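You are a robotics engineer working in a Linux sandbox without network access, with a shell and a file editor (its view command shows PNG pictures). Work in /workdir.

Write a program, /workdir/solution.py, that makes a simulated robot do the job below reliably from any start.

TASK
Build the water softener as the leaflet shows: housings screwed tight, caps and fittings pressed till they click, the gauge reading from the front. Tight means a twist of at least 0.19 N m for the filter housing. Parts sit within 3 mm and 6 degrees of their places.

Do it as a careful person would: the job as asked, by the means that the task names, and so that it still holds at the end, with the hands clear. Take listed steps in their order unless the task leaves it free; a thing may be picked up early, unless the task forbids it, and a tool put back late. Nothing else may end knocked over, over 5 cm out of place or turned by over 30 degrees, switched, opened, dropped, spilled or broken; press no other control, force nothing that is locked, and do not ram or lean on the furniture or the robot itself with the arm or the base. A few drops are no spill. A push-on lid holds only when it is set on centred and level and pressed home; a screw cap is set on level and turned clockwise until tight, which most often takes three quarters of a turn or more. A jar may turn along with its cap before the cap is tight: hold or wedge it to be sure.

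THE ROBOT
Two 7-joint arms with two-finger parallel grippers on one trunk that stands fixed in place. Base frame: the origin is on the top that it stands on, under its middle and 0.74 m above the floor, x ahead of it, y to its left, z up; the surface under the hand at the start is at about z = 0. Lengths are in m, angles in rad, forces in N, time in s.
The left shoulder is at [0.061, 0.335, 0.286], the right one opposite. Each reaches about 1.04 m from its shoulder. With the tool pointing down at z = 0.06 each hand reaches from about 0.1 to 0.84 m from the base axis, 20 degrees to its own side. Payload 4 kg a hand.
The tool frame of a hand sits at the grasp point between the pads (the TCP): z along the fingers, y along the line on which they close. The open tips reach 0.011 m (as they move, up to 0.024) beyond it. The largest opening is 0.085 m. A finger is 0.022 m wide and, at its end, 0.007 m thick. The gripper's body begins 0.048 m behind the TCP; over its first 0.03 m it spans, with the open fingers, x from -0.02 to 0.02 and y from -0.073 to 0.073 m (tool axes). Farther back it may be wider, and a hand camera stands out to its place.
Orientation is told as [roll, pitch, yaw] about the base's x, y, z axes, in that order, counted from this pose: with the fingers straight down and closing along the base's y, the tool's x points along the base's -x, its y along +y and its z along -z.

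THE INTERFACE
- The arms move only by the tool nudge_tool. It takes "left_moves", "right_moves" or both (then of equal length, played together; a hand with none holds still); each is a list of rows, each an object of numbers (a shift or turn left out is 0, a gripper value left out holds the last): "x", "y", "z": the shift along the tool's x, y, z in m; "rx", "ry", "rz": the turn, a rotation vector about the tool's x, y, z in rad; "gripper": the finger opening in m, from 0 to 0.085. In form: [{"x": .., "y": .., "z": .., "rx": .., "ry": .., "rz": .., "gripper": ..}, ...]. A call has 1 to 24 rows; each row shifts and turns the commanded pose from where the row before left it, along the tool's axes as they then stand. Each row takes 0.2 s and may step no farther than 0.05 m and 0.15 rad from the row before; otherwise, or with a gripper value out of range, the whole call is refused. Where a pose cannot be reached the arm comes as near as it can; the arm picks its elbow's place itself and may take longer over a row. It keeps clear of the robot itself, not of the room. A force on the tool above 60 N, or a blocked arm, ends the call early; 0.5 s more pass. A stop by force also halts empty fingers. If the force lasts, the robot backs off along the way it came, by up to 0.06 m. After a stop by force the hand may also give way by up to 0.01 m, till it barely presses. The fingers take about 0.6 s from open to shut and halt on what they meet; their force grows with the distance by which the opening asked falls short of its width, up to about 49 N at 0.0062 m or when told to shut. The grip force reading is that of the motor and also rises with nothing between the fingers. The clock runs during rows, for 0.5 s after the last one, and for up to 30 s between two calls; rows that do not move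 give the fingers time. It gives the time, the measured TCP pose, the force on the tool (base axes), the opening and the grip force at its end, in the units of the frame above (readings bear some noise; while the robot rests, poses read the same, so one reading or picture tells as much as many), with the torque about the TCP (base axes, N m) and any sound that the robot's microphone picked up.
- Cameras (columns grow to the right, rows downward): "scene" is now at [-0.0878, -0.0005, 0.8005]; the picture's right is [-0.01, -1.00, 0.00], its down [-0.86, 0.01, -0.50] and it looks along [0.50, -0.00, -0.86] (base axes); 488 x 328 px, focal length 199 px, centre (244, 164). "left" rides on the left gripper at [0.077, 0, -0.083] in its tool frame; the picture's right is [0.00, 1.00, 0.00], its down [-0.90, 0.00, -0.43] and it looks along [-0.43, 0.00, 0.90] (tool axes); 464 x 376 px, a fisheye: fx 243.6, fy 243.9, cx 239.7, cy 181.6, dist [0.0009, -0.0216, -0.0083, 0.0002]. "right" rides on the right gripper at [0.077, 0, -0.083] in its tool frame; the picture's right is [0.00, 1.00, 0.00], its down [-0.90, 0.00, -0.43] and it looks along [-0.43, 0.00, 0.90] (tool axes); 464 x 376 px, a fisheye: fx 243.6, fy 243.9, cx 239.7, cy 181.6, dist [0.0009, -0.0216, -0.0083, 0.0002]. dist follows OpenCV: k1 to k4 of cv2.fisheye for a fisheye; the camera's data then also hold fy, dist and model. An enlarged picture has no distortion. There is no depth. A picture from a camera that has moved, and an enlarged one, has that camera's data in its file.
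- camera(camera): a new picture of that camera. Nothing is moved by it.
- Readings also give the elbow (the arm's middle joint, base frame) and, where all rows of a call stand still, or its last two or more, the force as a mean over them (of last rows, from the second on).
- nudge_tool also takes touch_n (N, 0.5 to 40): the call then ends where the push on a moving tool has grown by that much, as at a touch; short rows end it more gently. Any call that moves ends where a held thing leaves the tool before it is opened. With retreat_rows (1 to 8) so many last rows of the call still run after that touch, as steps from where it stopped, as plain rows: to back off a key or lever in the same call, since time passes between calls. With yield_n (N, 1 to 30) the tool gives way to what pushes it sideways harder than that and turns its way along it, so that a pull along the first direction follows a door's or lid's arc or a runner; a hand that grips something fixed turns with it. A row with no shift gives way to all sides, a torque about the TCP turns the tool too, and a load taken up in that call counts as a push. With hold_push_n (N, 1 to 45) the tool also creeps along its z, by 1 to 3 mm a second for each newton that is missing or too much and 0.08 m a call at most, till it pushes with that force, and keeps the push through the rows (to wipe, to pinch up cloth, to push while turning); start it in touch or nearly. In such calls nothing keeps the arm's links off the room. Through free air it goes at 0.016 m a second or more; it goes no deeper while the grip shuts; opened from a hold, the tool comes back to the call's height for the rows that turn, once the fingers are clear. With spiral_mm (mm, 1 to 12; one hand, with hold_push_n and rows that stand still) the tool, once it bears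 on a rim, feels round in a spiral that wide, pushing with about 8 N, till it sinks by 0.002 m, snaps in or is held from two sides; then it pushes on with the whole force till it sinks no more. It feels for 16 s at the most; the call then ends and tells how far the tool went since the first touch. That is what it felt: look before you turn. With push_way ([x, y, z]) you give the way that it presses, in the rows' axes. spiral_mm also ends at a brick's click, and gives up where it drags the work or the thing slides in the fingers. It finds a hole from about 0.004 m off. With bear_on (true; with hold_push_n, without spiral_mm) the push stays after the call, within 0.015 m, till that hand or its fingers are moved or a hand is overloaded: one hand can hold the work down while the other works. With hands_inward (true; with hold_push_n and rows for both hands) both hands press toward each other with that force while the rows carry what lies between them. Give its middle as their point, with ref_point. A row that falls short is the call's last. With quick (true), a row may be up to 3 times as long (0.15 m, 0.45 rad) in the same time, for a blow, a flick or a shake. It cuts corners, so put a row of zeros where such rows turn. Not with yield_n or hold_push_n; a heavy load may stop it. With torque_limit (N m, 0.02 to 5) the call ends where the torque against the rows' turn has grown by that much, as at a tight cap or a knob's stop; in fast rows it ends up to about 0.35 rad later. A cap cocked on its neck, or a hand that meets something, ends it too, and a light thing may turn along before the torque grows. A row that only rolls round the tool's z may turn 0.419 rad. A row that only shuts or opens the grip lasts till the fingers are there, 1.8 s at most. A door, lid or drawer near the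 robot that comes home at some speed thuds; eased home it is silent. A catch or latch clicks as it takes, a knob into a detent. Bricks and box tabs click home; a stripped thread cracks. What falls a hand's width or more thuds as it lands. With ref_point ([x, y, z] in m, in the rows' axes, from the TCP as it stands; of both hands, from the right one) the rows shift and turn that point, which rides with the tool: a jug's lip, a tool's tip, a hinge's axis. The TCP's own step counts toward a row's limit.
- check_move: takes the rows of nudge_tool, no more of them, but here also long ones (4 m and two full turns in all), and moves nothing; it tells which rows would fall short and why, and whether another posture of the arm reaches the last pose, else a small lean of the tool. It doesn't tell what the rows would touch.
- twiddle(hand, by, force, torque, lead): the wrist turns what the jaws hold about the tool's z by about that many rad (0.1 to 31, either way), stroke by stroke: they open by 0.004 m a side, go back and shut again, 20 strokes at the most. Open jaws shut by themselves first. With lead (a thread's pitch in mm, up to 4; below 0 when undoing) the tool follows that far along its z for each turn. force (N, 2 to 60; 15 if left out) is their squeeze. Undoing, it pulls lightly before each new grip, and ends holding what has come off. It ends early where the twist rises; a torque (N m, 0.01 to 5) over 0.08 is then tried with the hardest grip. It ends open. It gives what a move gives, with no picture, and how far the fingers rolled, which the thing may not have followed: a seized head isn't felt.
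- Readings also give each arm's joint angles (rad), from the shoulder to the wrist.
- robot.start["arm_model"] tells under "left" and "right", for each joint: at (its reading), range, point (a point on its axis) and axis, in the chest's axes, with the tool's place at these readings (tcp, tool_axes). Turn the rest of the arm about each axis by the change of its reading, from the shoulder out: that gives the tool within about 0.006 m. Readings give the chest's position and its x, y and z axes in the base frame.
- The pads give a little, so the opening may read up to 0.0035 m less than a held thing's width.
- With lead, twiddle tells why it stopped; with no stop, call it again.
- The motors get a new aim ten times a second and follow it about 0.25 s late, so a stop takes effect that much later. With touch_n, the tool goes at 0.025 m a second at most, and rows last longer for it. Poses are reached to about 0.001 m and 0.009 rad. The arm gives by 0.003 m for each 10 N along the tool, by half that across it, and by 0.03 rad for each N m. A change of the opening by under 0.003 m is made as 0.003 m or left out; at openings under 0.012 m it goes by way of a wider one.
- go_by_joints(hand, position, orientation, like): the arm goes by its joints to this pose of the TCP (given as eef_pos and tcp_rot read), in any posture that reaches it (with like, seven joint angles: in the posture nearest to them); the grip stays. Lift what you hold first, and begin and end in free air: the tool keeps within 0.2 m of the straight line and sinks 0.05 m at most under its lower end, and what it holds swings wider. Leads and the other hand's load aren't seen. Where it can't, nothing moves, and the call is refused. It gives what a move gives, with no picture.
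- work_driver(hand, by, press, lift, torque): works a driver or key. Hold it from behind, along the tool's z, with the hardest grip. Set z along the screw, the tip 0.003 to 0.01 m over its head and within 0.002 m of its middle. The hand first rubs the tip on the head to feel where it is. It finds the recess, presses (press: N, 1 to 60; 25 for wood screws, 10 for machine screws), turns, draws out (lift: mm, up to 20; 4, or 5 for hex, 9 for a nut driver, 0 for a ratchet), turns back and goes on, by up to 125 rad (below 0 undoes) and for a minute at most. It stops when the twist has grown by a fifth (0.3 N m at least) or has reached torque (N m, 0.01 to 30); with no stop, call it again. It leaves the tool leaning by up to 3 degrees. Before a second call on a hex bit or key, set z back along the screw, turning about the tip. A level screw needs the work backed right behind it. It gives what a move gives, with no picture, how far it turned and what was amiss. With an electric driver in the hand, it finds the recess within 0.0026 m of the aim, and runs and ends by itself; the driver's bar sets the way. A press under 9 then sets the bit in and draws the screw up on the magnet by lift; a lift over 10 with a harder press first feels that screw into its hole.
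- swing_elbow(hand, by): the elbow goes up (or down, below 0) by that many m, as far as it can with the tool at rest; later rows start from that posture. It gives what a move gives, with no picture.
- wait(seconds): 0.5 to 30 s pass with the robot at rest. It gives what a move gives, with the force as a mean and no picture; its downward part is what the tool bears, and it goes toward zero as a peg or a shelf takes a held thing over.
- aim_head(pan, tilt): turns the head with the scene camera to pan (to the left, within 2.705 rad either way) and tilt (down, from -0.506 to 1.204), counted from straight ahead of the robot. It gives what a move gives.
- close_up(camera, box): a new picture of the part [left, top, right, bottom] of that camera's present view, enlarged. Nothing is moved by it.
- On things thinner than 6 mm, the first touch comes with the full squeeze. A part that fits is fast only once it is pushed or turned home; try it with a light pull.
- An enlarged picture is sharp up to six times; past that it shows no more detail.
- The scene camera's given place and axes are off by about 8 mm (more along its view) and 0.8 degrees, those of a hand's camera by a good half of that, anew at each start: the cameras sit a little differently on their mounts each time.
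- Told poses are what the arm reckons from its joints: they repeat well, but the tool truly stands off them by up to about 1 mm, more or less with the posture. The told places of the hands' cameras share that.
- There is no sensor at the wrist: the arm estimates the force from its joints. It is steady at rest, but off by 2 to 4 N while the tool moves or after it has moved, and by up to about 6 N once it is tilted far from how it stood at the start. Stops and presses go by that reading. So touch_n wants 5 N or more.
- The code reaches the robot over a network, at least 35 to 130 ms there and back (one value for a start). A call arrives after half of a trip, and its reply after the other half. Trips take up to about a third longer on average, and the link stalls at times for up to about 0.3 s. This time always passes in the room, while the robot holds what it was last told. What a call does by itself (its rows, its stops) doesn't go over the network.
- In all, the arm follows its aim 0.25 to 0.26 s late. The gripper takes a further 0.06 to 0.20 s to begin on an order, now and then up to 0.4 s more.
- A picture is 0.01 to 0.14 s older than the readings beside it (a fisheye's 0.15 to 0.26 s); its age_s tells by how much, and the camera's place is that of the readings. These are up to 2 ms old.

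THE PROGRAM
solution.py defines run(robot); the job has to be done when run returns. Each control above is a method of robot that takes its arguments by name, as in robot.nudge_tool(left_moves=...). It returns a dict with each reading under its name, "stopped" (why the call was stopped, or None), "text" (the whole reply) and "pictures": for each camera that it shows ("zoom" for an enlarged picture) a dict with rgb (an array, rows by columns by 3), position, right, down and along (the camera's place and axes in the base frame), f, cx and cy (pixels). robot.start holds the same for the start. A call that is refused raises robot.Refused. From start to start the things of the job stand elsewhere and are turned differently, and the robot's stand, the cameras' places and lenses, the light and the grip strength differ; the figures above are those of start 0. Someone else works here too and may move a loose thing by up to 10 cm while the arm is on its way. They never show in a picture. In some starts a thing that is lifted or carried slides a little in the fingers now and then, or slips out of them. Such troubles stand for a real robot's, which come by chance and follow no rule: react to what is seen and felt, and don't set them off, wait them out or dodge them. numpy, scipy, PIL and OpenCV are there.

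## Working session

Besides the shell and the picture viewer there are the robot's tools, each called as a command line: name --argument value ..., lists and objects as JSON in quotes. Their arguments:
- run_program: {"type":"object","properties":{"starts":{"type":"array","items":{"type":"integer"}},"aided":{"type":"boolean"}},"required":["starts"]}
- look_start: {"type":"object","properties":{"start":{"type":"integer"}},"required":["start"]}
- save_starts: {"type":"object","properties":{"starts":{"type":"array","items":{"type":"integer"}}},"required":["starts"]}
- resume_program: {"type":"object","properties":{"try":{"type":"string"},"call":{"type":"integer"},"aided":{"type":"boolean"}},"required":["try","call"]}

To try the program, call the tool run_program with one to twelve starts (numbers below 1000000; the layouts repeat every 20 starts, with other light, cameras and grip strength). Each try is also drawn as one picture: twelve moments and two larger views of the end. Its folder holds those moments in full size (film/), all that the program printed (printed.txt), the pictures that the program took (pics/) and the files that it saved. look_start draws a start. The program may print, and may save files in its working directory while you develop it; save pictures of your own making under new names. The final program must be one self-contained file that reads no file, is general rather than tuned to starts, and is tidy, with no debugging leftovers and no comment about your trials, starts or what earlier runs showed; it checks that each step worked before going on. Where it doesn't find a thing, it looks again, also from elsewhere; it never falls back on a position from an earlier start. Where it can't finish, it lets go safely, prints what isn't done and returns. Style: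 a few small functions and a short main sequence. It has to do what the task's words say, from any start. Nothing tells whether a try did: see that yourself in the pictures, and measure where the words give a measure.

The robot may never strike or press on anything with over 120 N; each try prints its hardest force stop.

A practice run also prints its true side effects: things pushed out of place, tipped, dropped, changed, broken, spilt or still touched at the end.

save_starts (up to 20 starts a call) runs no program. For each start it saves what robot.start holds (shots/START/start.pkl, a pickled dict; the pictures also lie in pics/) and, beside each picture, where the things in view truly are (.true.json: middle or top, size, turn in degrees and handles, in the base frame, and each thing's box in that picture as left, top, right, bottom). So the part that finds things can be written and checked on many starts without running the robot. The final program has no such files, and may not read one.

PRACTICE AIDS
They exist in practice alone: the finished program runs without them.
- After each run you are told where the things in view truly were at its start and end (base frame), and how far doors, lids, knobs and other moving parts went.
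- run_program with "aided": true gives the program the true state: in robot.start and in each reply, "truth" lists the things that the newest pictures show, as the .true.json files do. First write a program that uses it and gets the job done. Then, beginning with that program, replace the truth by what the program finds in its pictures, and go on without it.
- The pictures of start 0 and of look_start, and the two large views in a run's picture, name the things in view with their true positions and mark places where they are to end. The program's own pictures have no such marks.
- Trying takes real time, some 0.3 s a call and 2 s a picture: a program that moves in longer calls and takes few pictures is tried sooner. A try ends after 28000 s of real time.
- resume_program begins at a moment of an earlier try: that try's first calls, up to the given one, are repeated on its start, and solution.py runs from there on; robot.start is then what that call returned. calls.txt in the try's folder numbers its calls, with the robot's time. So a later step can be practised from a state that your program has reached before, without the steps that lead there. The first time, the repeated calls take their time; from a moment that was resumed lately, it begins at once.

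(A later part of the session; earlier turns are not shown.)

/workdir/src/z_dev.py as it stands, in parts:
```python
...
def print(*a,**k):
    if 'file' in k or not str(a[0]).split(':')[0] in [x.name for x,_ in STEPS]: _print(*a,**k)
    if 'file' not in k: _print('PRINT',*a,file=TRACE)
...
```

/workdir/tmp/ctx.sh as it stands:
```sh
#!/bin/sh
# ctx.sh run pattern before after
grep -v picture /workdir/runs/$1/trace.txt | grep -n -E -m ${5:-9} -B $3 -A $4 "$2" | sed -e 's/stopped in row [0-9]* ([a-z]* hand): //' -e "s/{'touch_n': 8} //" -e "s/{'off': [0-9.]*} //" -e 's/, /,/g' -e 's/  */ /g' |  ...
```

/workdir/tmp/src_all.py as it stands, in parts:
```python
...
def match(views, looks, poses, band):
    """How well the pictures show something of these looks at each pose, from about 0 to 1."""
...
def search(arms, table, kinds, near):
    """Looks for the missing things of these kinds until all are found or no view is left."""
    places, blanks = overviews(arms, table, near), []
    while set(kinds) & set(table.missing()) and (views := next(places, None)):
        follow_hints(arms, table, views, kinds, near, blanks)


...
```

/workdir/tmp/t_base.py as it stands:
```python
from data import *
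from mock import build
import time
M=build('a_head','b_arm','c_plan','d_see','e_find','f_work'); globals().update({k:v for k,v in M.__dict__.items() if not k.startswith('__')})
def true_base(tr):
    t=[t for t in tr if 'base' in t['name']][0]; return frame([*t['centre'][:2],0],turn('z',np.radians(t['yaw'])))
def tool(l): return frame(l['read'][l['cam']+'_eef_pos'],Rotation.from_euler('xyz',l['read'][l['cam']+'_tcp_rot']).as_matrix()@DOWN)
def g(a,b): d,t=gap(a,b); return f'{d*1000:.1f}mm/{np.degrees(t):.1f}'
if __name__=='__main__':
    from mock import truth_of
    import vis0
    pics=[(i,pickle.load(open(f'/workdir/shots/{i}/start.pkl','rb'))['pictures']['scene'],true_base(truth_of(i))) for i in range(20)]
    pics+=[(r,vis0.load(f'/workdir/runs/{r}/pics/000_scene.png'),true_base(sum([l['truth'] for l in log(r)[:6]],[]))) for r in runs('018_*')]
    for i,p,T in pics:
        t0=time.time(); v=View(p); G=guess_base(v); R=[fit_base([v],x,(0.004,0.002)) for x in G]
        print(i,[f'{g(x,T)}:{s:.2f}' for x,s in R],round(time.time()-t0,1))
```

```bash
cd /workdir && tmp/ctx.sh 028_start55 "PRINT inlet" 12 3 3; echo; tmp/ctx.sh 028_start52 "PRINT inlet" 62 3 1
```

```text
422- proud 0.0
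423-529 1078.1 R slide<rise<screw_home [0.2009,-0.059,0.1894] [0.0,0.0,-2.692] F [2.6,0.2,-0.7] w 0.0 36.0 
424-== plan inlet nipple left aside cost 28.2 width 0.043 lean 0.6 0.0 [ 0.2426 -0.2194 0.0125] cpu 208
425-530 1079.8 R slide<travel<make_room<go [0.2003,-0.0594,0.2102] [0.002,0.0,-2.692] F [-0.2,0.8,-3.3] w 0.0 35.9 
426-531 1084.0 R swing<travel<make_room<go [0.4417,-0.4485,0.2999] [-0.002,-0.002,1.047] F [0.8,1.8,-1.2] w 0.0 36.0 
427-532 1085.6 L slide<travel<go<approach [0.4114,0.5216,0.4266] [0.003,0.002,-1.045] F [-0.9,0.4,-0.4] w 0.038 0.0 
428-533 1088.9 L swing<travel<go<approach [0.2302,0.1443,0.4266] [0.105,-0.284,-1.684] F [0.2,2.8,-1.4] w 0.038 0.0 
429-534 1091.8 L swing<travel<go<approach [0.0504,-0.2328,0.4266] [0.0,-0.6,-2.214] F [0.7,1.5,-0.7] w 0.038 0.1 
430-535 1093.0 L slide<travel<go<approach [0.0507,-0.2326,0.3251] [0.0,-0.6,-2.214] F [-1.1,0.4,0.6] w 0.038 0.0 {'left hand out of reach,approached as far as the arm can': 'row 3 (row 3: the arm would meet the
431-536 1094.0 L grip<approach<pick<bring [0.051,-0.2329,0.325] [0.0,-0.6,-2.222] F [-2.3,-0.1,0.3] w 0.0568 0.1 
432- examine inlet nipple 1 0.46 [ 0.0487 -0.2394 0.0125] tilt 90 | err 0.7 1.6 3.5 true tilt 90
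433-539 1096.1 L slide<approach<pick<bring [0.051,-0.2327,0.3244] [0.0,-0.6,-2.222] F [-1.0,0.9,0.9] w 0.0568 0.0 {'left hand out of reach,approached as far as the arm can': 'row 1 (row 1: the arm would meet th
434:PRINT inlet nipple: the hand did not get round it
435-540 1097.1 L grip<recover [0.0509,-0.2323,0.3244] [0.0,-0.6,-2.22] F [-1.1,2.1,0.7] w 0.0688 0.1 
436-541 1097.8 L slide<rise<recover [0.0509,-0.2324,0.3244] [0.0,-0.6,-2.22] F [-1.1,2.1,0.7] w 0.0688 0.0 
437-== plan inlet nipple left aside cost 52.1 width 0.043 lean 0.75 0.0 [ 0.2534 -0.238 0.0125] cpu 210
438-542 1100.3 R swing<travel<make_room<go [0.323,-0.4737,0.3001] [-0.005,-0.004,1.047] F [-0.6,-0.7,-0.8] w 0.0 35.7 
439-543 1101.7 L slide<travel<go<approach [0.0505,-0.2327,0.4053] [0.002,-0.598,-2.22] F [-1.3,1.3,-0.8] w 0.0688 0.1 
440-544 1103.1 L swing<travel<go<approach [0.0548,-0.2314,0.4062] [0.005,-0.747,-2.236] F [-1.9,1.2,-1.5] w 0.0688 0.1 
441-545 1104.3 L slide<travel<go<approach [0.0552,-0.232,0.3288] [-0.002,-0.749,-2.227] F [0.5,2.2,0.3] w 0.0688 0.1 {'left hand out of reach,approached as far as the arm can': 'row 3 (row 3: the arm would meet
442-546 1105.2 L grip<approach<pick<bring [0.0551,-0.2322,0.3301] [-0.002,-0.749,-2.227] F [0.8,3.4,-0.9] w 0.0568 0.1 
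443- examine inlet nipple 1 0.00 NONE [ 0.0373 -0.2508 0.0125] tilt 90 | err -10.7 -9.8 3.5 true tilt 90
444:PRINT inlet nipple: it is no longer where it was
445-549 1107.6 L grip<recover [0.0551,-0.2321,0.3299] [-0.002,-0.749,-2.227] F [0.9,3.3,-0.9] w 0.0688 0.1 
446-550 1108.3 L slide<rise<recover [0.0551,-0.2321,0.3299] [-0.002,-0.749,-2.227] F [0.8,3.4,-0.8] w 0.0688 0.0 
447-551 1109.2 R swing<travel<make_room<go [0.3233,-0.4735,0.2999] [-0.002,-0.002,1.049] F [-0.6,-0.6,-0.6] w 0.0 35.6 
--
454- examine inlet nipple 1 0.47 [ 0.0497 -0.2379 0.0125] tilt 90 | err 1.7 3.1 3.5 true tilt 90
455-563 1133.9 L swing<travel<go<outlook [0.1495,-0.0648,0.2601] [-0.005,0.0,-0.525] F [-2.2,0.7,0.1] w 0.0688 0.0 
456-566 1138.2 R swing<travel<go<outlook [0.2728,-0.2246,0.2598] [0.002,0.002,2.091] F [1.1,0.4,-1.1] w 0.0 36.6 
457- examine inlet nipple 2 0.37 [ 0.0501 -0.2393 0.0125] tilt 90 | err 2.1 1.7 3.5 true tilt 90
458-== plan inlet nipple left aside cost 55.7 width 0.043 lean 0.75 0.0 [ 0.2426 -0.2194 0.0125] cpu 212
459-569 1144.1 R swing<travel<make_room<go [0.3233,-0.4734,0.2998] [-0.002,-0.002,1.044] F [-0.2,0.4,-3.5] w 0.0 36.5 
460-570 1145.7 L slide<travel<go<approach [0.1498,-0.0652,0.4059] [-0.004,0.0,-0.525] F [-0.9,-0.9,0.4] w 0.0688 0.1 
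461-571 1149.5 L swing<travel<go<approach [0.0562,-0.2317,0.4058] [0.0,0.752,0.915] F [-0.9,1.1,-0.1] w 0.0688 0.0 
462-572 1150.8 L slide<travel<go<approach [0.056,-0.2319,0.3292] [0.0,0.752,0.913] F [1.3,2.8,-1.3] w 0.0688 0.1 {'left hand out of reach,approached as far as the arm can': 'row 3 (row 3: the arm would meet the
463-573 1152.2 L grip<approach<pick<bring [0.056,-0.2319,0.3295] [-0.002,0.752,0.913] F [1.6,2.4,-0.3] w 0.0568 0.1 
464- examine inlet nipple 1 0.53 [ 0.0469 -0.242 0.0125] tilt 90 | err -1.1 -1.0 3.5 true tilt 90
465-576 1154.3 L slide<approach<pick<bring [0.056,-0.232,0.3285] [0.0,0.752,0.913] F [0.1,2.9,-2.0] w 0.0568 0.0 {'left hand out of reach,approached as far as the arm can': 'row 1 (row 1: the arm would meet the
466:PRINT inlet nipple: the hand did not get round it
467-577 1155.4 L grip<recover [0.0561,-0.232,0.3284] [0.0,0.752,0.915] F [0.1,2.9,-1.9] w 0.0688 0.1 
468-578 1156.2 L slide<rise<recover [0.056,-0.232,0.3284] [0.0,0.753,0.913] F [0.0,2.7,-1.7] w 0.0688 0.1 
469-== plan inlet nipple left aside cost 78.6 width 0.043 lean 0.75 0.0 [ 0.2426 -0.2194 0.0125] cpu 214

420-504 1032.5 R slide<travel<set_down<bring [0.306,0.2981,0.0638] [-0.003,0.821,-1.051] F [1.0,-1.2,0.2] w 0.0163 41.6 
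421- hold inlet nipple sunk 0 [0.2967 0.3142 0.0553] tilt 0 | err 0.7 0.2 -0.7 true tilt 0
422-507 1037.7 R slide<lower<set_down<bring [0.3057,0.2988,0.0339] [-0.005,0.824,-1.051] F [0.7,-1.3,0.7] w 0.0163 42.2 STOP touch 
423-508 1038.7 R grip<release<set_down<bring [0.3056,0.2988,0.0338] [-0.005,0.824,-1.051] F [0.8,-1.2,0.1] w 0.0303 0.0 
424-509 1039.8 R slide<rise<set_down<bring [0.3051,0.2986,0.0832] [-0.004,0.822,-1.051] F [-0.1,-1.8,1.5] w 0.0299 0.1 
425-== plan inlet nipple left final cost 10.1 width 0.017 lean 0.45 0.45 [0.1537 0.1828 0.034 ] cpu 165
426-510 1040.8 R slide<travel<make_room<go [0.305,0.2984,0.1039] [-0.005,0.824,-1.051] F [1.1,-0.6,1.2] w 0.0303 0.0 
427-511 1044.7 R swing<travel<make_room<go [0.3467,-0.2415,0.2999] [0.0,0.004,-1.045] F [0.7,0.0,1.5] w 0.0303 0.0 
428-512 1049.3 L swing<travel<go<approach [0.2977,0.3111,0.1152] [0.0,-0.45,2.098] F [-0.8,-0.2,2.2] w 0.0575 0.1 
429-513 1050.5 L grip<approach<pick<bring [0.2979,0.3114,0.1152] [0.002,-0.45,2.094] F [-1.3,-1.3,2.0] w 0.0309 0.0 
430- examine inlet nipple 1 0.66 [0.2958 0.3158 0.0255] tilt 0 | err -0.2 0.8 -0.5 true tilt 0
431-516 1054.4 L slide<approach<pick<bring [0.2979,0.3125,0.0707] [0.002,-0.452,2.094] F [-0.8,-1.4,3.2] w 0.0309 0.0 
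432- examine inlet nipple 2 0.57 [0.2956 0.3158 0.0255] tilt 0 | err -0.4 0.8 -0.5 true tilt 0
433-519 1058.0 L slide<approach<pick<bring [0.2976,0.313,0.0449] [0.002,-0.452,2.094] F [-0.9,-0.1,1.3] w 0.0309 0.2 
434-520 1059.1 L grip<pick<bring [0.2977,0.313,0.045] [0.002,-0.45,2.094] F [-0.9,-0.1,1.4] w 0.0163 44.2 
435-521 1060.1 L slide<rise<pick<bring [0.2972,0.3133,0.0753] [0.002,-0.45,2.094] F [-1.7,-2.3,0.2] w 0.0163 44.7 
436-522 1061.3 L slide<travel<insert<place [0.2974,0.3133,0.1755] [0.0,-0.45,2.094] F [0.7,-1.0,2.2] w 0.0163 44.1 
437-523 1064.9 L swing<travel<insert<place [0.1519,0.1801,0.1756] [0.003,-0.448,0.886] F [1.3,-0.4,0.9] w 0.0163 44.4 
438-524 1065.9 L slide<travel<insert<place [0.1517,0.1806,0.1135] [0.003,-0.448,0.886] F [-0.1,-0.8,2.4] w 0.0163 44.3 
439- refine 1 marks 2 off 0.4 mm 0.2 [0.1782 0.0627] -99.3 | true [0.178,0.062] -100.0
440- hold inlet nipple sunk 0 [0.1536 0.1833 0.0943] tilt 0 | err 0.6 0.3 0.3 true tilt 0
441-529 1069.2 L slide<insert<place<bring [0.1527,0.1799,0.1138] [0.003,-0.448,0.886] F [-0.2,-0.2,1.7] w 0.0163 44.7 
442-530 1072.7 L slide<lower<insert<place [0.1524,0.1798,0.0826] [0.004,-0.45,0.887] F [-0.3,-0.6,3.7] w 0.0163 45.1 STOP touch 
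443-531 1075.7 L push<insert<place<bring {'hold_push_n': 12,'spiral_mm': 4} [0.1526,0.1802,0.0763] [0.002,-0.461,0.885] F [-0.1,1.0,5.6] w 0.0163 44.8 STOP it sank and bears again,or is held from two sides {'th
444-532 1077.7 L push<insert<place<bring {'hold_push_n': 2} [0.1526,0.1801,0.0774] [0.002,-0.459,0.885] F [0.1,0.8,2.4] w 0.0163 44.5 
445-533 1078.8 L slide<lower<insert<place [0.1525,0.1802,0.0763] [0.004,-0.461,0.885] F [0.0,1.9,3.3] w 0.0163 44.1 STOP touch 
446-534 1080.7 L push<press<place<bring {'hold_push_n': 20} [0.1524,0.1802,0.0761] [0.002,-0.462,0.886] F [-0.2,1.7,19.7] w 0.0163 44.5 
447-535 1082.7 L push<press<place<bring {'hold_push_n': 35} [0.1527,0.1805,0.0731] [0.0,-0.464,0.885] F [0.2,1.6,31.3] w 0.0163 44.2 
448-536 1084.7 L push<press<place<bring {'hold_push_n': 45} [0.1526,0.1808,0.0691] [-0.002,-0.466,0.887] F [1.0,-0.8,44.3] w 0.0163 44.4 
449-537 1086.7 L push<press<place<bring {'hold_push_n': 45} [0.1526,0.1808,0.0691] [-0.002,-0.466,0.887] F [0.7,-0.9,45.6] w 0.0163 44.4 
450-538 1088.6 L push<press<place<bring {'hold_push_n': 2} [0.1527,0.1807,0.0714] [0.002,-0.459,0.885] F [-0.6,0.6,2.1] w 0.0163 44.5 
451-539 1089.6 L grip<release<place<bring [0.1527,0.1807,0.0714] [0.002,-0.459,0.885] F [-0.6,0.6,2.2] w 0.0299 0.1 
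452-540 1090.8 L slide<rise<place<bring [0.1526,0.1803,0.1192] [0.002,-0.457,0.885] F [1.0,0.2,2.9] w 0.0299 0.0 
453-541 1092.5 L slide<travel<make_room<go [0.152,0.18,0.1992] [0.002,-0.456,0.885] F [0.7,-0.6,3.5] w 0.0299 0.0 
454-542 1097.2 L swing<travel<make_room<go [0.2979,0.4169,0.1988] [-0.239,0.007,-2.67] F [-1.4,0.0,1.4] w 0.0299 0.0 
455-543 1103.3 L swing<travel<make_room<go [0.4425,0.6521,0.2999] [0.0,0.002,0.003] F [1.3,-0.9,0.5] w 0.0299 0.1 
456-544 1105.5 R swing<travel<go<reach_over [0.336,-0.0177,0.2669] [-0.002,-0.007,-0.655] F [1.0,-1.2,0.7] w 0.0299 0.1 
457-545 1107.6 R swing<travel<go<reach_over [0.1539,0.1828,0.2005] [0.0,-0.003,-0.262] F [0.8,0.0,1.9] w 0.0303 0.0 
458-546 1108.5 R slide<travel<go<reach_over [0.1544,0.1835,0.1211] [0.0,-0.002,-0.263] F [0.5,-0.8,1.1] w 0.0303 0.1 
459-547 1109.7 R grip<reach_over<touch_top<press_home [0.1543,0.1833,0.1207] [0.0,-0.002,-0.262] F [1.0,-1.1,0.4] w 0.0 43.4 
460-548 1112.6 R slide<lower<touch_top<press_home [0.1544,0.184,0.1022] [0.0,-0.002,-0.262] F [1.1,-0.1,1.5] w 0.0 48.1 STOP touch 
461- proud 1.5
462-549 1114.6 R push<press<press_home {'hold_push_n': 20} [0.1546,0.1849,0.1021] [0.009,-0.004,-0.262] F [-0.2,-3.1,20.1] w 0.0 47.4 
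463-550 1116.5 R push<press<press_home {'hold_push_n': 35} [0.1554,0.1875,0.1015] [0.018,-0.002,-0.262] F [0.0,-3.1,34.3] w 0.0 43.2 
464-551 1118.5 R push<press<press_home {'hold_push_n': 45} [0.1554,0.1874,0.1014] [0.021,-0.001,-0.262] F [-0.7,-5.7,44.3] w 0.0 47.5 
465-552 1120.5 R push<press<press_home {'hold_push_n': 45} [0.1554,0.1872,0.1014] [0.026,-0.002,-0.262] F [0.0,-3.3,44.6] w 0.0 48.0 
466-553 1122.3 R press<press_home {'touch_n': 9} [0.1554,0.1879,0.1023] [0.03,-0.002,-0.262] F [0.8,0.4,4.6] w 0.0 43.2 STOP touch 
467-554 1124.2 R push<press<press_home {'hold_push_n': 2} [0.1554,0.1906,0.1023] [0.028,-0.002,-0.262] F [0.5,-0.2,1.9] w 0.0 43.6 
468-555 1125.2 R slide<rise<press_home [0.1562,0.1901,0.1233] [0.028,-0.002,-0.262] F [-0.2,0.7,-0.2] w 0.0 43.0 
469-556 1127.7 R slide<travel<go<reach_over [0.1561,0.1908,0.3206] [0.028,-0.002,-0.262] F [1.2,1.5,0.9] w 0.0 43.5 
470-557 1128.6 R swing<travel<go<reach_over [0.1542,0.1834,0.3204] [0.0,0.002,-0.262] F [1.0,1.5,2.0] w 0.0 43.4 
471-558 1130.9 R slide<travel<go<reach_over [0.1542,0.183,0.1207] [0.0,0.002,-0.262] F [0.8,0.0,1.4] w 0.0 43.4 
472-559 1131.7 R grip<reach_over<touch_top<press_home [0.1542,0.183,0.1205] [0.0,0.002,-0.262] F [0.8,-0.1,1.4] w 0.0 43.4 
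473-560 1134.7 R slide<lower<touch_top<press_home [0.1547,0.184,0.1024] [0.0,0.002,-0.262] F [-0.4,0.2,1.5] w 0.0 47.5 STOP touch 
474- proud 1.7
475-561 1136.6 R push<press<press_home {'hold_push_n': 20} [0.1547,0.1853,0.102] [0.007,0.002,-0.262] F [-0.4,-3.2,19.0] w 0.0 47.7 
476-562 1138.6 R push<press<press_home {'hold_push_n': 35} [0.1552,0.1877,0.1013] [0.017,0.002,-0.262] F [-1.1,-2.9,34.8] w 0.0 43.4 
477-563 1140.6 R push<press<press_home {'hold_push_n': 45} [0.1551,0.1877,0.1012] [0.021,0.002,-0.262] F [-1.9,-5.8,45.0] w 0.0 47.2 
478-564 1142.6 R push<press<press_home {'hold_push_n': 45} [0.155,0.1875,0.1012] [0.026,0.002,-0.262] F [-1.5,-3.6,45.1] w 0.0 47.1 
479-565 1144.5 R press<press_home {'touch_n': 9} [0.1549,0.1883,0.1024] [0.03,0.002,-0.26] F [0.6,0.2,4.9] w 0.0 43.1 STOP touch 
480-566 1146.4 R push<press<press_home {'hold_push_n': 2} [0.1563,0.1911,0.1029] [0.028,0.002,-0.26] F [-0.5,-0.3,1.7] w 0.0 43.0 
481-567 1147.4 R slide<rise<press_home [0.156,0.1909,0.1231] [0.028,0.002,-0.26] F [0.4,1.7,0.6] w 0.0 43.3 
482:PRINT inlet nipple: it did not click
483-568 1148.6 R grip<recover [0.156,0.1909,0.1231] [0.028,0.002,-0.26] F [0.3,1.7,0.5] w 0.0119 0.1 
484-569 1149.9 R slide<rise<recover [0.1561,0.1911,0.1832] [0.028,0.002,-0.26] F [0.3,0.5,0.0] w 0.0119 0.1 
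485-== plan inlet nipple right aside cost 10.0 width 0.017 lean 0.0 0.0 [ 0.3645 -0.2651 0.004 ] cpu 169
```

```bash
cd /workdir && grep -v picture runs/028_start52/trace.txt | sed -n '485,600p' | sed -e 's/stopped in row [0-9]* ([a-z]* hand): //' -e "s/{'touch_n': 8} //" -e "s/{'off': [0-9.]*} //" -e 's/, /,/g' -e 's/  */ /g' | grep -v -E 'travel|examine' | cut -c1-190; ls runs | grep -E '_start(3|23|6|26|15|35|12|32)$' | tr '\n' ' '
```

```text
== plan inlet nipple right aside cost 10.0 width 0.017 lean 0.0 0.0 [ 0.3645 -0.2651 0.004 ] cpu 169
573 1158.1 R grip<approach<pick<bring [0.1547,0.1831,0.1426] [0.002,-0.002,-0.262] F [0.4,0.7,1.4] w 0.0309 0.0 
576 1162.0 R slide<approach<pick<bring [0.157,0.1821,0.0976] [0.002,-0.002,-0.262] F [0.3,0.8,0.3] w 0.0309 0.0 
579 1165.3 R slide<approach<pick<bring [0.1574,0.1823,0.0727] [-0.004,0.007,-0.262] F [1.2,-0.2,0.6] w 0.0309 0.1 
580 1166.4 R grip<pick<bring [0.1573,0.1823,0.0728] [-0.004,0.007,-0.262] F [1.1,-0.2,0.8] w 0.0163 42.6 
581 1167.4 R slide<rise<pick<bring [0.1576,0.182,0.1035] [-0.002,0.007,-0.262] F [0.4,2.2,-1.0] w 0.0163 41.7 
 hold inlet nipple sunk 0 [ 0.364 -0.2653 0.0554] tilt 0 | err 1.0 -2.3 -1.6 true tilt 0
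588 1180.8 R slide<lower<set_down<bring [0.3641,-0.2651,0.0414] [-0.005,0.003,-1.15] F [-0.3,-1.0,1.0] w 0.0163 41.8 STOP touch 
589 1182.0 R grip<release<set_down<bring [0.364,-0.2652,0.0413] [-0.005,0.003,-1.15] F [-0.1,-1.0,0.4] w 0.0303 0.0 
590 1183.1 R slide<rise<set_down<bring [0.3643,-0.2647,0.0918] [-0.003,0.003,-1.15] F [-0.3,0.9,0.2] w 0.0303 0.1 
== plan inlet nipple right final cost 1.8 width 0.017 lean 0.0 0.0 [0.1544 0.1831 0.034 ] cpu 170
593 1185.8 R grip<approach<pick<bring [0.3647,-0.2652,0.113] [0.005,0.002,-1.051] F [1.2,0.6,0.8] w 0.0303 0.2 
596 1189.9 R slide<approach<pick<bring [0.362,-0.2628,0.0677] [-0.007,-0.003,-1.042] F [-0.4,0.5,2.5] w 0.0299 0.0 
599 1193.2 R slide<approach<pick<bring [0.3626,-0.263,0.0425] [0.002,0.002,-1.051] F [-0.4,1.6,0.8] w 0.0299 0.1 
600 1194.4 R grip<pick<bring [0.3626,-0.263,0.0426] [0.002,0.002,-1.051] F [-0.3,1.5,1.0] w 0.0163 49.6 
601 1195.4 R slide<rise<pick<bring [0.3625,-0.2628,0.0732] [0.002,0.002,-1.052] F [0.8,0.8,-0.2] w 0.0163 50.5 
 refine 1 marks 4 off 0.9 mm 0.2 [0.1773 0.0627] -99.5 | true [0.178,0.062] -100.0
 hold inlet nipple sunk 0 [0.1545 0.1826 0.0945] tilt 0 | err -0.5 0.6 -0.5 true tilt 0
610 1207.7 R slide<insert<place<bring [0.154,0.1828,0.1116] [0.007,0.0,-0.431] F [0.1,-0.7,1.4] w 0.0163 49.6 
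611 1212.0 R slide<lower<insert<place [0.1541,0.1833,0.0739] [0.003,0.002,-0.431] F [-0.9,-0.9,1.9] w 0.0163 50.4 STOP touch 
612 1214.0 R push<press<place<bring {'hold_push_n': 20} [0.1543,0.1835,0.0737] [0.003,0.0,-0.431] F [-1.9,-7.3,19.7] w 0.0163 49.6 
613 1216.0 R push<press<place<bring {'hold_push_n': 35} [0.1541,0.1836,0.0698] [0.011,0.002,-0.431] F [-1.4,-8.3,32.9] w 0.0163 49.9 
614 1217.9 R push<press<place<bring {'hold_push_n': 45} [0.1539,0.1835,0.0675] [0.014,0.002,-0.431] F [-0.6,-9.5,43.8] w 0.0163 49.9 
615 1219.9 R push<press<place<bring {'hold_push_n': 45} [0.1539,0.1834,0.0676] [0.019,0.005,-0.431] F [-1.8,-5.7,43.4] w 0.0163 49.7 
616 1221.9 R push<press<place<bring {'hold_push_n': 2} [0.154,0.1836,0.0688] [0.003,0.0,-0.431] F [-0.8,-0.9,1.7] w 0.0163 49.6 
617 1222.8 R grip<release<place<bring [0.154,0.1836,0.0688] [0.003,0.0,-0.431] F [-0.8,-0.9,1.6] w 0.0299 0.1 
618 1224.0 R slide<rise<place<bring [0.1539,0.1837,0.1162] [0.005,0.002,-0.431] F [1.3,-0.1,0.3] w 0.0299 0.1 
622 1229.8 R grip<reach_over<touch_top<press_home [0.1537,0.183,0.1203] [0.0,0.0,-0.429] F [0.3,-0.6,1.5] w 0.0 45.1 
623 1232.7 R slide<lower<touch_top<press_home [0.1542,0.1839,0.1024] [0.0,0.0,-0.431] F [0.1,1.1,1.4] w 0.0 44.4 STOP touch 
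 proud 1.7
624 1234.7 R push<press<press_home {'hold_push_n': 20} [0.1544,0.185,0.1022] [0.007,0.0,-0.431] F [-0.1,-2.4,19.3] w 0.0 47.4 
625 1236.7 R push<press<press_home {'hold_push_n': 35} [0.1553,0.1871,0.1014] [0.015,0.002,-0.431] F [-0.6,-3.7,36.0] w 0.0 44.8 
626 1238.6 R push<press<press_home {'hold_push_n': 45} [0.1552,0.1872,0.1014] [0.021,0.002,-0.431] F [-0.4,-5.9,45.9] w 0.0 47.9 
627 1240.6 R push<press<press_home {'hold_push_n': 45} [0.155,0.1869,0.1013] [0.024,0.002,-0.431] F [0.4,-4.3,45.4] w 0.0 47.8 
628 1242.5 R press<press_home {'touch_n': 9} [0.1554,0.1881,0.1021] [0.028,0.002,-0.429] F [0.1,-0.1,3.6] w 0.0 44.8 STOP touch 
629 1244.5 R push<press<press_home {'hold_push_n': 2} [0.1551,0.1911,0.1027] [0.025,0.002,-0.43] F [-0.1,0.2,1.4] w 0.0 44.5 
630 1245.5 R slide<rise<press_home [0.1551,0.1911,0.1229] [0.026,0.004,-0.429] F [0.2,0.1,1.1] w 0.0 44.7 
634 1251.9 R grip<reach_over<touch_top<press_home [0.1538,0.1835,0.1206] [0.0,-0.004,-0.431] F [0.8,-0.1,1.4] w 0.0 44.3 
635 1254.5 R slide<lower<touch_top<press_home [0.1543,0.1839,0.1023] [0.0,-0.004,-0.431] F [-0.5,0.9,2.1] w 0.0 47.7 STOP touch 
 proud 1.6
636 1256.5 R push<press<press_home {'hold_push_n': 20} [0.1542,0.1857,0.1021] [0.007,-0.004,-0.431] F [-0.5,-2.5,18.9] w 0.0 47.6 
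637 1258.5 R push<press<press_home {'hold_push_n': 35} [0.1551,0.1876,0.1015] [0.014,-0.002,-0.431] F [0.1,-4.5,35.1] w 0.0 44.9 
638 1260.5 R push<press<press_home {'hold_push_n': 45} [0.155,0.1875,0.1014] [0.021,0.0,-0.431] F [0.0,-5.3,44.5] w 0.0 47.9 
639 1262.4 R push<press<press_home {'hold_push_n': 45} [0.1554,0.1871,0.1013] [0.023,0.002,-0.431] F [0.1,-5.1,45.6] w 0.0 47.7 
640 1264.4 R press<press_home {'touch_n': 9} [0.1555,0.1877,0.1021] [0.024,0.0,-0.431] F [0.3,0.1,4.7] w 0.0 44.8 STOP touch 
641 1266.4 R push<press<press_home {'hold_push_n': 2} [0.1562,0.1907,0.1029] [0.024,0.002,-0.431] F [0.3,-0.1,1.3] w 0.0 44.7 
642 1267.3 R slide<rise<press_home [0.1561,0.1905,0.1232] [0.024,0.002,-0.431] F [0.8,-0.2,0.1] w 0.0 44.8 
PRINT inlet nipple: it did not click
643 1268.3 R grip<recover [0.1561,0.1905,0.1231] [0.024,0.002,-0.431] F [0.8,-0.2,0.3] w 0.0119 0.1 
644 1270.4 R slide<rise<recover [0.1559,0.1911,0.1821] [0.024,0.002,-0.431] F [0.7,0.9,0.9] w 0.0119 0.0 
== plan inlet nipple right aside cost 10.1 width 0.017 lean 0.0 0.0 [ 0.3645 -0.2651 0.004 ] cpu 172
648 1277.5 R grip<approach<pick<bring [0.1537,0.1832,0.1422] [0.0,0.0,-0.26] F [0.0,-0.3,2.5] w 0.0309 0.0 
651 1281.4 R slide<approach<pick<bring [0.1571,0.1826,0.0982] [0.0,0.0,-0.26] F [1.1,1.2,1.4] w 0.0309 0.0 
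654 1285.0 R slide<approach<pick<bring [0.1576,0.1809,0.0729] [-0.002,0.0,-0.269] F [0.0,0.3,2.0] w 0.0309 0.0 
655 1286.1 R grip<pick<bring [0.1578,0.1814,0.0731] [0.0,0.0,-0.269] F [-0.6,0.5,2.0] w 0.0167 42.3 
656 1287.1 R slide<rise<pick<bring [0.1575,0.1817,0.103] [-0.002,0.0,-0.269] F [-0.4,0.5,0.5] w 0.0167 43.0 
 hold inlet nipple sunk 0 [ 0.3642 -0.2651 0.055 ] tilt 0 | err 2.2 -1.1 -2.0 true tilt 2
663 1300.6 R slide<lower<set_down<bring [0.3644,-0.2648,0.0412] [-0.005,0.004,-0.359] F [0.3,0.1,0.6] w 0.0167 41.7 STOP touch 
664 1301.6 R grip<release<set_down<bring [0.3644,-0.2648,0.0412] [-0.005,0.004,-0.359] F [0.5,0.0,0.0] w 0.0313 0.1 
665 1302.8 R slide<rise<set_down<bring [0.3647,-0.2653,0.0914] [-0.004,0.004,-0.359] F [0.9,1.0,0.1] w 0.0313 0.1 
== plan inlet nipple right final cost 1.8 width 0.017 lean 0.0 0.0 [0.1539 0.1832 0.034 ] cpu 173
668 1305.5 R grip<approach<pick<bring [0.3644,-0.2649,0.1122] [0.002,-0.004,-0.522] F [-0.2,0.5,-0.4] w 0.0313 0.1 
671 1309.5 R slide<approach<pick<bring [0.3599,-0.2638,0.0684] [-0.005,0.003,-0.522] F [0.1,0.5,0.7] w 0.0313 0.0 
674 1313.0 R slide<approach<pick<bring [0.3611,-0.2638,0.0428] [0.002,0.003,-0.529] F [-0.5,0.2,0.5] w 0.0313 0.1 
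675 1314.1 R grip<pick<bring [0.361,-0.2638,0.0428] [0.002,0.003,-0.529] F [-0.4,0.3,0.8] w 0.0163 49.5 
676 1315.1 R slide<rise<pick<bring [0.3602,-0.263,0.0731] [0.002,0.002,-0.527] F [-0.2,-1.3,0.7] w 0.0163 50.6 
 refine 1 marks 4 off 0.5 mm 0.1 [0.1771 0.0631] -99.6 | true [0.178,0.062] -100.0
 hold inlet nipple sunk 0 [0.1533 0.1829 0.0945] tilt 0 | err -0.7 0.9 0.5 true tilt 0
685 1327.2 R slide<insert<place<bring [0.1545,0.1833,0.1118] [0.002,-0.004,-0.436] F [0.0,-0.3,1.9] w 0.0163 50.1 
686 1331.5 R slide<lower<insert<place [0.1547,0.1836,0.0743] [0.002,-0.004,-0.436] F [0.8,0.1,1.4] w 0.0163 50.1 STOP touch 
687 1333.5 R push<press<place<bring {'hold_push_n': 20} [0.1546,0.1839,0.0741] [0.002,-0.004,-0.436] F [-0.2,-6.1,19.4] w 0.0163 50.4 
688 1335.5 R push<press<place<bring {'hold_push_n': 35} [0.1541,0.1839,0.0706] [0.007,-0.001,-0.435] F [-2.0,-7.7,32.6] w 0.0163 49.7 
689 1337.5 R push<press<place<bring {'hold_push_n': 45} [0.1539,0.1837,0.0675] [0.011,0.0,-0.435] F [-0.5,-8.9,43.2] w 0.0163 49.7 
690 1339.5 R push<press<place<bring {'hold_push_n': 45} [0.1539,0.1835,0.0675] [0.016,0.0,-0.435] F [-0.1,-3.9,42.7] w 0.0163 50.2 
691 1341.4 R push<press<place<bring {'hold_push_n': 2} [0.1543,0.1836,0.068] [0.0,-0.003,-0.436] F [0.5,-0.3,1.2] w 0.0163 49.5 
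692 1342.4 R grip<release<place<bring [0.1544,0.1837,0.0687] [0.0,-0.003,-0.436] F [1.5,0.1,1.9] w 0.0299 0.0 
014_start15 015_start12 015_start3 016_start12 016_start3 017_start12 017_start15 017_start3 017_start6 018_start23 018_start26 018_start35 020_start35 021_start35 022_start3 022_start6 024_start3 024_start6 025_start12 027_start12 
```

```bash
cd /workdir && grep -n -E "picture|examine outlet" runs/028_start46/trace.txt | sed -n '/outlet/{x;p;x;p};h' | tail -30 | head -8; ls runs/028_start46/pics | wc -l; ls runs/028_start46/pics | tail -3; cat tmp/t_see.py | head -30; grep -o "would meet.*" runs/028_start55/trace.txt | head -2
```

```text
638:609   picture 112 look<approach<pick<bring right [166, 102, 318, 254]
639:    examine outlet nipple 2 0.44  [ 0.1852 -0.2695  0.0125] tilt 90 | err 0.2 1.5 0.5 true tilt 90
653:622   picture 113 look<approach<pick<bring left [175, 61, 301, 187]
654:    examine outlet nipple 1 0.55  [ 0.1853 -0.2714  0.0125] tilt 90 | err 0.3 -0.4 0.5 true tilt 90
656:625   picture 114 look<approach<pick<bring left [162, 107, 312, 256]
657:    examine outlet nipple 2 0.43  [ 0.1854 -0.2713  0.0125] tilt 90 | err 0.4 -0.3 0.5 true tilt 90
671:638   picture 115 look<approach<pick<bring right [178, 56, 304, 183]
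672:    examine outlet nipple 1 0.56  [ 0.1854 -0.2696  0.0125] tilt 90 | err 0.4 1.4 0.5 true tilt 90
260
767_zoom.png
770_zoom.json
770_zoom.png
# t_see.py RUN i j k ... : sheet of logged pictures
from t_base import *
L=log(sys.argv[1],True); ims=[]
for i in sys.argv[2:]:
    im=load(L[int(i)])['rgb'].copy(); im=cv2.resize(im,(int(im.shape[1]*376/im.shape[0]),376),interpolation=cv2.INTER_AREA); im=np.pad(im,((0,0),(0,max(464-im.shape[1],0)),(0,0)))[:,:464].copy()
    cv2.putText(im,i,(5,25),0,0.9,(255,0,0),2); ims.append(im)
sheet(ims,3,1)
would meet the other arm; short by 0.019 m and 0.0 rad)'}
would meet the other arm; short by 0.003 m and 0.0 rad)'}
```

```bash
cd /workdir && grep -n -E "picture|inlet" runs/028_start52/trace.txt | grep -B1 -E "examine inlet|hold inlet" | head -40 | cut -c1-150; cat tmp/t_base.py | head -30
```

```text
42:44   picture 17 look<confirm<follow_hints<survey left [328, 92, 409, 173]
43:    examine inlet nipple 1 0.56  [ 0.1159 -0.1264  0.0125] tilt 90 | err 1.9 -3.4 3.5 true tilt 90
--
489:475   picture 95 look<approach<pick<bring left [178, 114, 290, 225]
490:    examine inlet nipple 1 0.67  [ 0.1154 -0.1243  0.0125] tilt 90 | err 1.4 -1.3 3.5 true tilt 90
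492:478   picture 96 look<approach<pick<bring left [164, 128, 304, 268]
493:    examine inlet nipple 2 0.71  [ 0.1139 -0.1232  0.0085] tilt 90 | err -0.1 -0.2 -0.5 true tilt 90
498:484   picture 97 look<aim_load<aim_load<set_down left [170, 161, 296, 287]
499:    hold inlet nipple sunk 0 [ 0.2705 -0.2447  0.0425] tilt 90 | err 0.5 0.3 0.5 true tilt 90
--
509:494   picture 98 look<approach<pick<bring right [167, 58, 295, 186]
510:    examine inlet nipple 1 0.64  [ 0.2673 -0.244   0.0125] tilt 90 | err -0.7 -0.0 -0.5 true tilt 90
512:497   picture 99 look<approach<pick<bring right [155, 111, 303, 259]
513:    examine inlet nipple 2 0.54  [ 0.2675 -0.2438  0.0125] tilt 90 | err -0.5 0.2 -0.5 true tilt 90
521:506   picture 100 look<aim_load<aim_load<set_down right [171, 168, 289, 286]
522:    hold inlet nipple sunk 0 [0.2967 0.3142 0.0553] tilt 0 | err 0.7 0.2 -0.7 true tilt 0
--
531:515   picture 101 look<approach<pick<bring left [171, 65, 295, 189]
532:    examine inlet nipple 1 0.66  [0.2958 0.3158 0.0255] tilt 0 | err -0.2 0.8 -0.5 true tilt 0
534:518   picture 102 look<approach<pick<bring left [157, 101, 309, 253]
535:    examine inlet nipple 2 0.57  [0.2956 0.3158 0.0255] tilt 0 | err -0.4 0.8 -0.5 true tilt 0
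--
544:528   picture 104 look<aim_load<aim_load<insert left [166, 150, 298, 282]
545:    hold inlet nipple sunk 0 [0.1536 0.1833 0.0943] tilt 0 | err 0.6 0.3 0.3 true tilt 0
--
595:575   picture 105 look<approach<pick<bring right [179, 130, 286, 236]
596:    examine inlet nipple 1 0.42  [0.157  0.1824 0.0555] tilt 0 | err 2.0 -0.6 -1.5 true tilt 0
598:578   picture 106 look<approach<pick<bring right [165, 148, 298, 280]
599:    examine inlet nipple 2 0.40  [0.1575 0.1824 0.0555] tilt 0 | err 2.5 -0.6 -1.5 true tilt 0
607:587   picture 107 look<aim_load<aim_load<set_down right [173, 180, 288, 296]
608:    hold inlet nipple sunk 0 [ 0.364  -0.2653  0.0554] tilt 0 | err 1.0 -2.3 -1.6 true tilt 0
--
616:595   picture 108 look<approach<pick<bring right [179, 130, 285, 237]
617:    examine inlet nipple 1 0.64  [ 0.3625 -0.2625  0.0255] tilt 0 | err -0.5 0.5 -0.5 true tilt 0
619:598   picture 109 look<approach<pick<bring right [166, 148, 299, 280]
620:    examine inlet nipple 2 0.66  [ 0.3627 -0.2625  0.0255] tilt 0 | err -0.3 0.5 -0.5 true tilt 0
--
630:609   picture 111 look<aim_load<aim_load<insert right [172, 180, 289, 297]
631:    hold inlet nipple sunk 0 [0.1545 0.1826 0.0945] tilt 0 | err -0.5 0.6 -0.5 true tilt 0
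--
from data import *
from mock import build
import time
M=build('a_head','b_arm','c_plan','d_see','e_find','f_work'); globals().update({k:v for k,v in M.__dict__.items() if not k.startswith('__')})
def true_base(tr):
    t=[t for t in tr if 'base' in t['name']][0]; return frame([*t['centre'][:2],0],turn('z',np.radians(t['yaw'])))
def tool(l): return frame(l['read'][l['cam']+'_eef_pos'],Rotation.from_euler('xyz',l['read'][l['cam']+'_tcp_rot']).as_matrix()@DOWN)
def g(a,b): d,t=gap(a,b); return f'{d*1000:.1f}mm/{np.degrees(t):.1f}'
if __name__=='__main__':
    from mock import truth_of
    import vis0
    pics=[(i,pickle.load(open(f'/workdir/shots/{i}/start.pkl','rb'))['pictures']['scene'],true_base(truth_of(i))) for i in range(20)]
    pics+=[(r,vis0.load(f'/workdir/runs/{r}/pics/000_scene.png'),true_base(sum([l['truth'] for l in log(r)[:6]],[]))) for r in runs('018_*')]
    for i,p,T in pics:
        t0=time.time(); v=View(p); G=guess_base(v); R=[fit_base([v],x,(0.004,0.002)) for x in G]
        print(i,[f'{g(x,T)}:{s:.2f}' for x,s in R],round(time.time()-t0,1))
```

```bash
cd /workdir/tmp && python t_see.py 028_start52 96 100 102 104 105 106 107 109 111 && grep -n "def sheet" -A8 data.py
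```

```text
9:def sheet(ims,cols,scale=1,out='/workdir/tmp/a.png'):
10-    ims=[cv2.resize(i,None,fx=scale,fy=scale,interpolation=cv2.INTER_AREA if scale<1 else cv2.INTER_CUBIC) for i in ims]
11-    h=max(i.shape[0] for i in ims);w=max(i.shape[1] for i in ims); W=np.zeros((h*((len(ims)+cols-1)//cols),w*min(cols,len(ims)),3),np.uint8)
12-    for k,i in enumerate(ims): W[(k//cols)*h:(k//cols)*h+i.shape[0],(k%cols)*w:(k%cols)*w+i.shape[1]]=i
13-    cv2.imwrite(out,W[:,:,::-1])
14-def log(run,lazy=False):
15-    L=pickle.load(open(f'/workdir/runs/{run}/log.pkl','rb')); F=[f for f in sorted(glob.glob(f'/workdir/runs/{run}/pics/*.png'),key=lambda f:int(f.split('/')[-1].split('_')[0])) if '/000_' not in f]
16-    for i,l in enumerate(L):
17-        l['run']=run; l['i']=i; l.setdefault('tag','')
```

View /workdir/tmp/a.png

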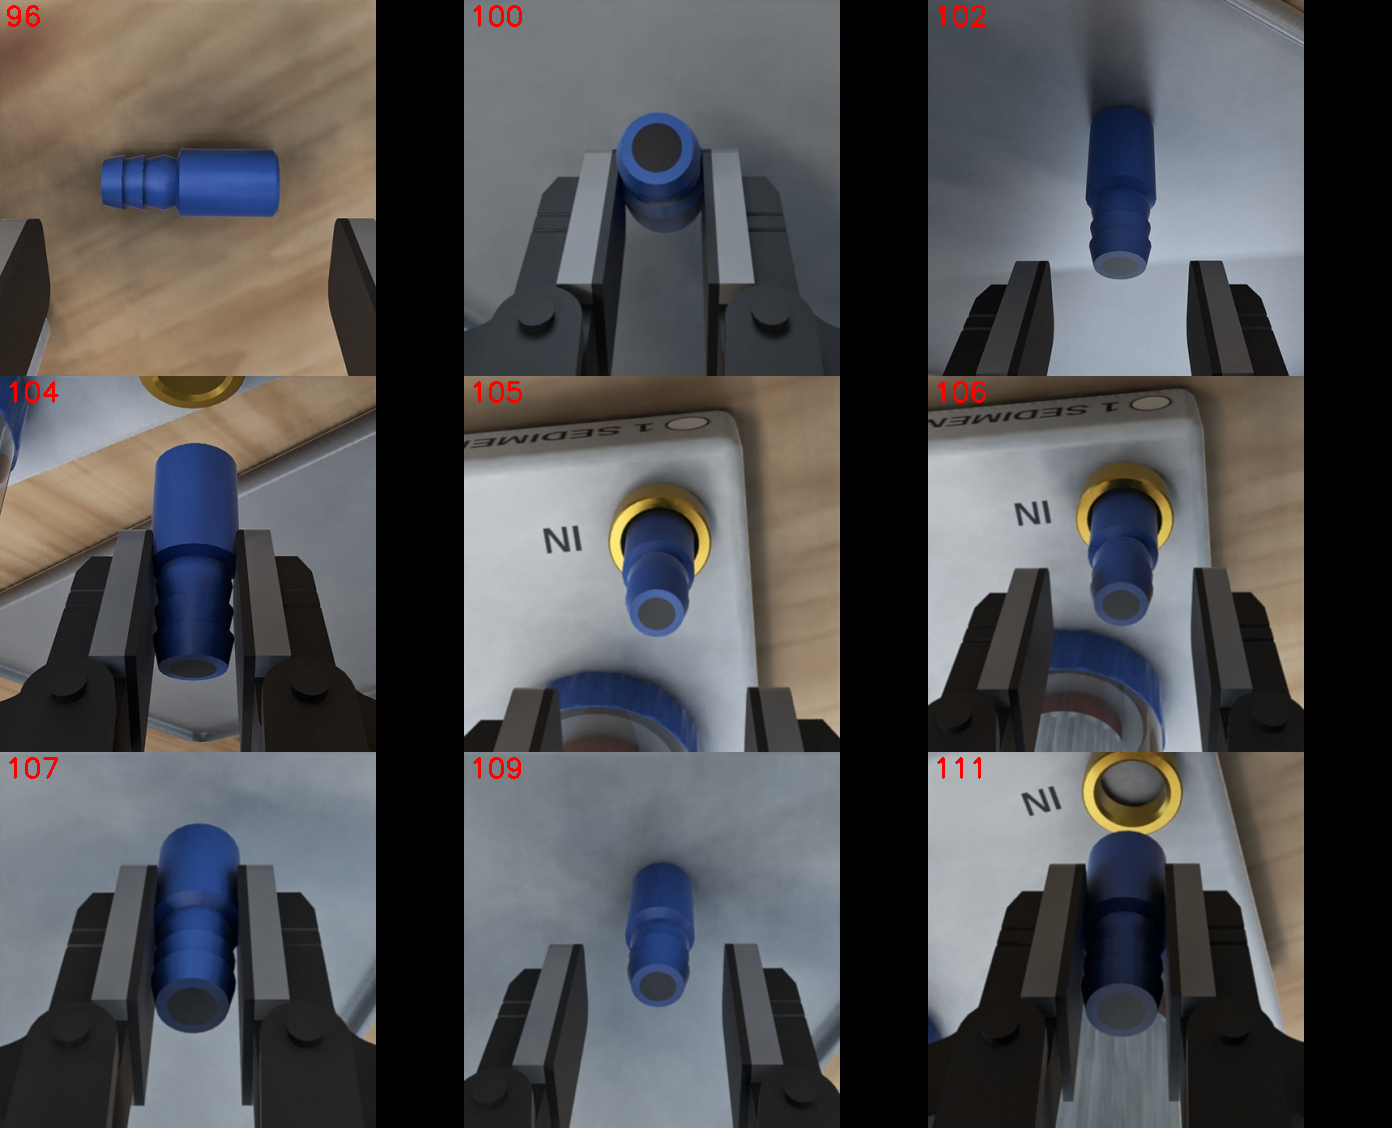

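```bash
cd /workdir && grep -h -E "^[0-9]+ [0-9.]+ [LR] press<" runs/*/trace.txt | grep -v -E "^$" | awk '{print ($0 ~ /snap/) ? "snap" : "none"}' | sort | uniq -c; grep -l -E "^[0-9]+ [0-9.]+ [LR] press<" runs/*/trace.txt | tr '\n' ' '; echo; python - <<'E'
import glob,re,collections
C=collections.defaultdict(collections.Counter)
for f in sorted(glob.glob('/workdir/runs/0[12]*/trace.txt')):
    kind=None;n=0
    for l in open(f):
        m=re.match(r'== plan (\w+ \w+)',l)
        if m: kind=m.group(1); n=0
        if "'hold_push_n': 45" in l: n+=1
        if 'snap' in l and kind:
            m=re.search(r"'hold_push_n': (\d+)",l); who=l.split()[3]
            C[kind][(m.group(1) if m else 'x')+('#%d'%n if n else '')+(' top' if 'press_home' in who else '')]+=1
for k,v in C.items(): print(k,dict(v))
E
grep -n "627\b\|628\b" runs/028_start52/calls.txt | head -4 | cut -c1-400
```

```text
     24 none
runs/028_start52/trace.txt 
cartridge cap {'45#1 top': 42, '12': 2, 'x': 6, '35': 15, '20': 19}
inlet nipple {'45#2 top': 4, '45#1 top': 4, 'x#1 top': 3, '20': 2, '35#2 top': 1, '35': 7, '45#3 top': 1}
outlet nipple {'45#1 top': 7, '45#2 top': 2, '35': 5, '20': 1, '45#4 top': 1, '35#2 top': 1}
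blending knob {'12': 2, '45#1 top': 6, 'x#1 top': 1, '35': 6, '20': 2, '35#2 top': 1}
pressure gauge {'45#2 top': 4, '45#1 top': 3, 'x#1 top': 3, '35#2 top': 3, '20': 1, '45#3 top': 1, '35': 3, 'x#2': 1}
627:627 1240.6 s nudge_tool
628:628 1242.5 s nudge_tool
870:870 1628.7 s nudge_tool
```

```bash
cd /workdir/tmp && grep -B1 -E "examine outlet" ../runs/028_start43/trace.txt | grep picture | head -12 | awk '{printf $3" "}'; grep -B1 -E "examine outlet" ../runs/028_start46/trace.txt | grep picture | head -6 | awk '{printf $3" "}'; python t_see.py 028_start43 $(grep -B1 -E "examine outlet" ../runs/028_start43/trace.txt | grep picture | sed -n '1,3p;5p;7p;11p' | awk '{printf $3" "}') && cp a.png b.png && python t_see.py 028_start46 $(grep -B1 -E "examine outlet" ../runs/028_start46/trace.txt | grep picture | head -3 | awk '{printf $3" "}') && python -c "
import cv2,numpy as np
cv2.imwrite('a.png',np.vstack([cv2.imread('b.png'),cv2.imread('a.png')]))"
```

```text
25 91 92 93 94 95 96 97 98 99 100 101 25 103 104 105 106 107 
```

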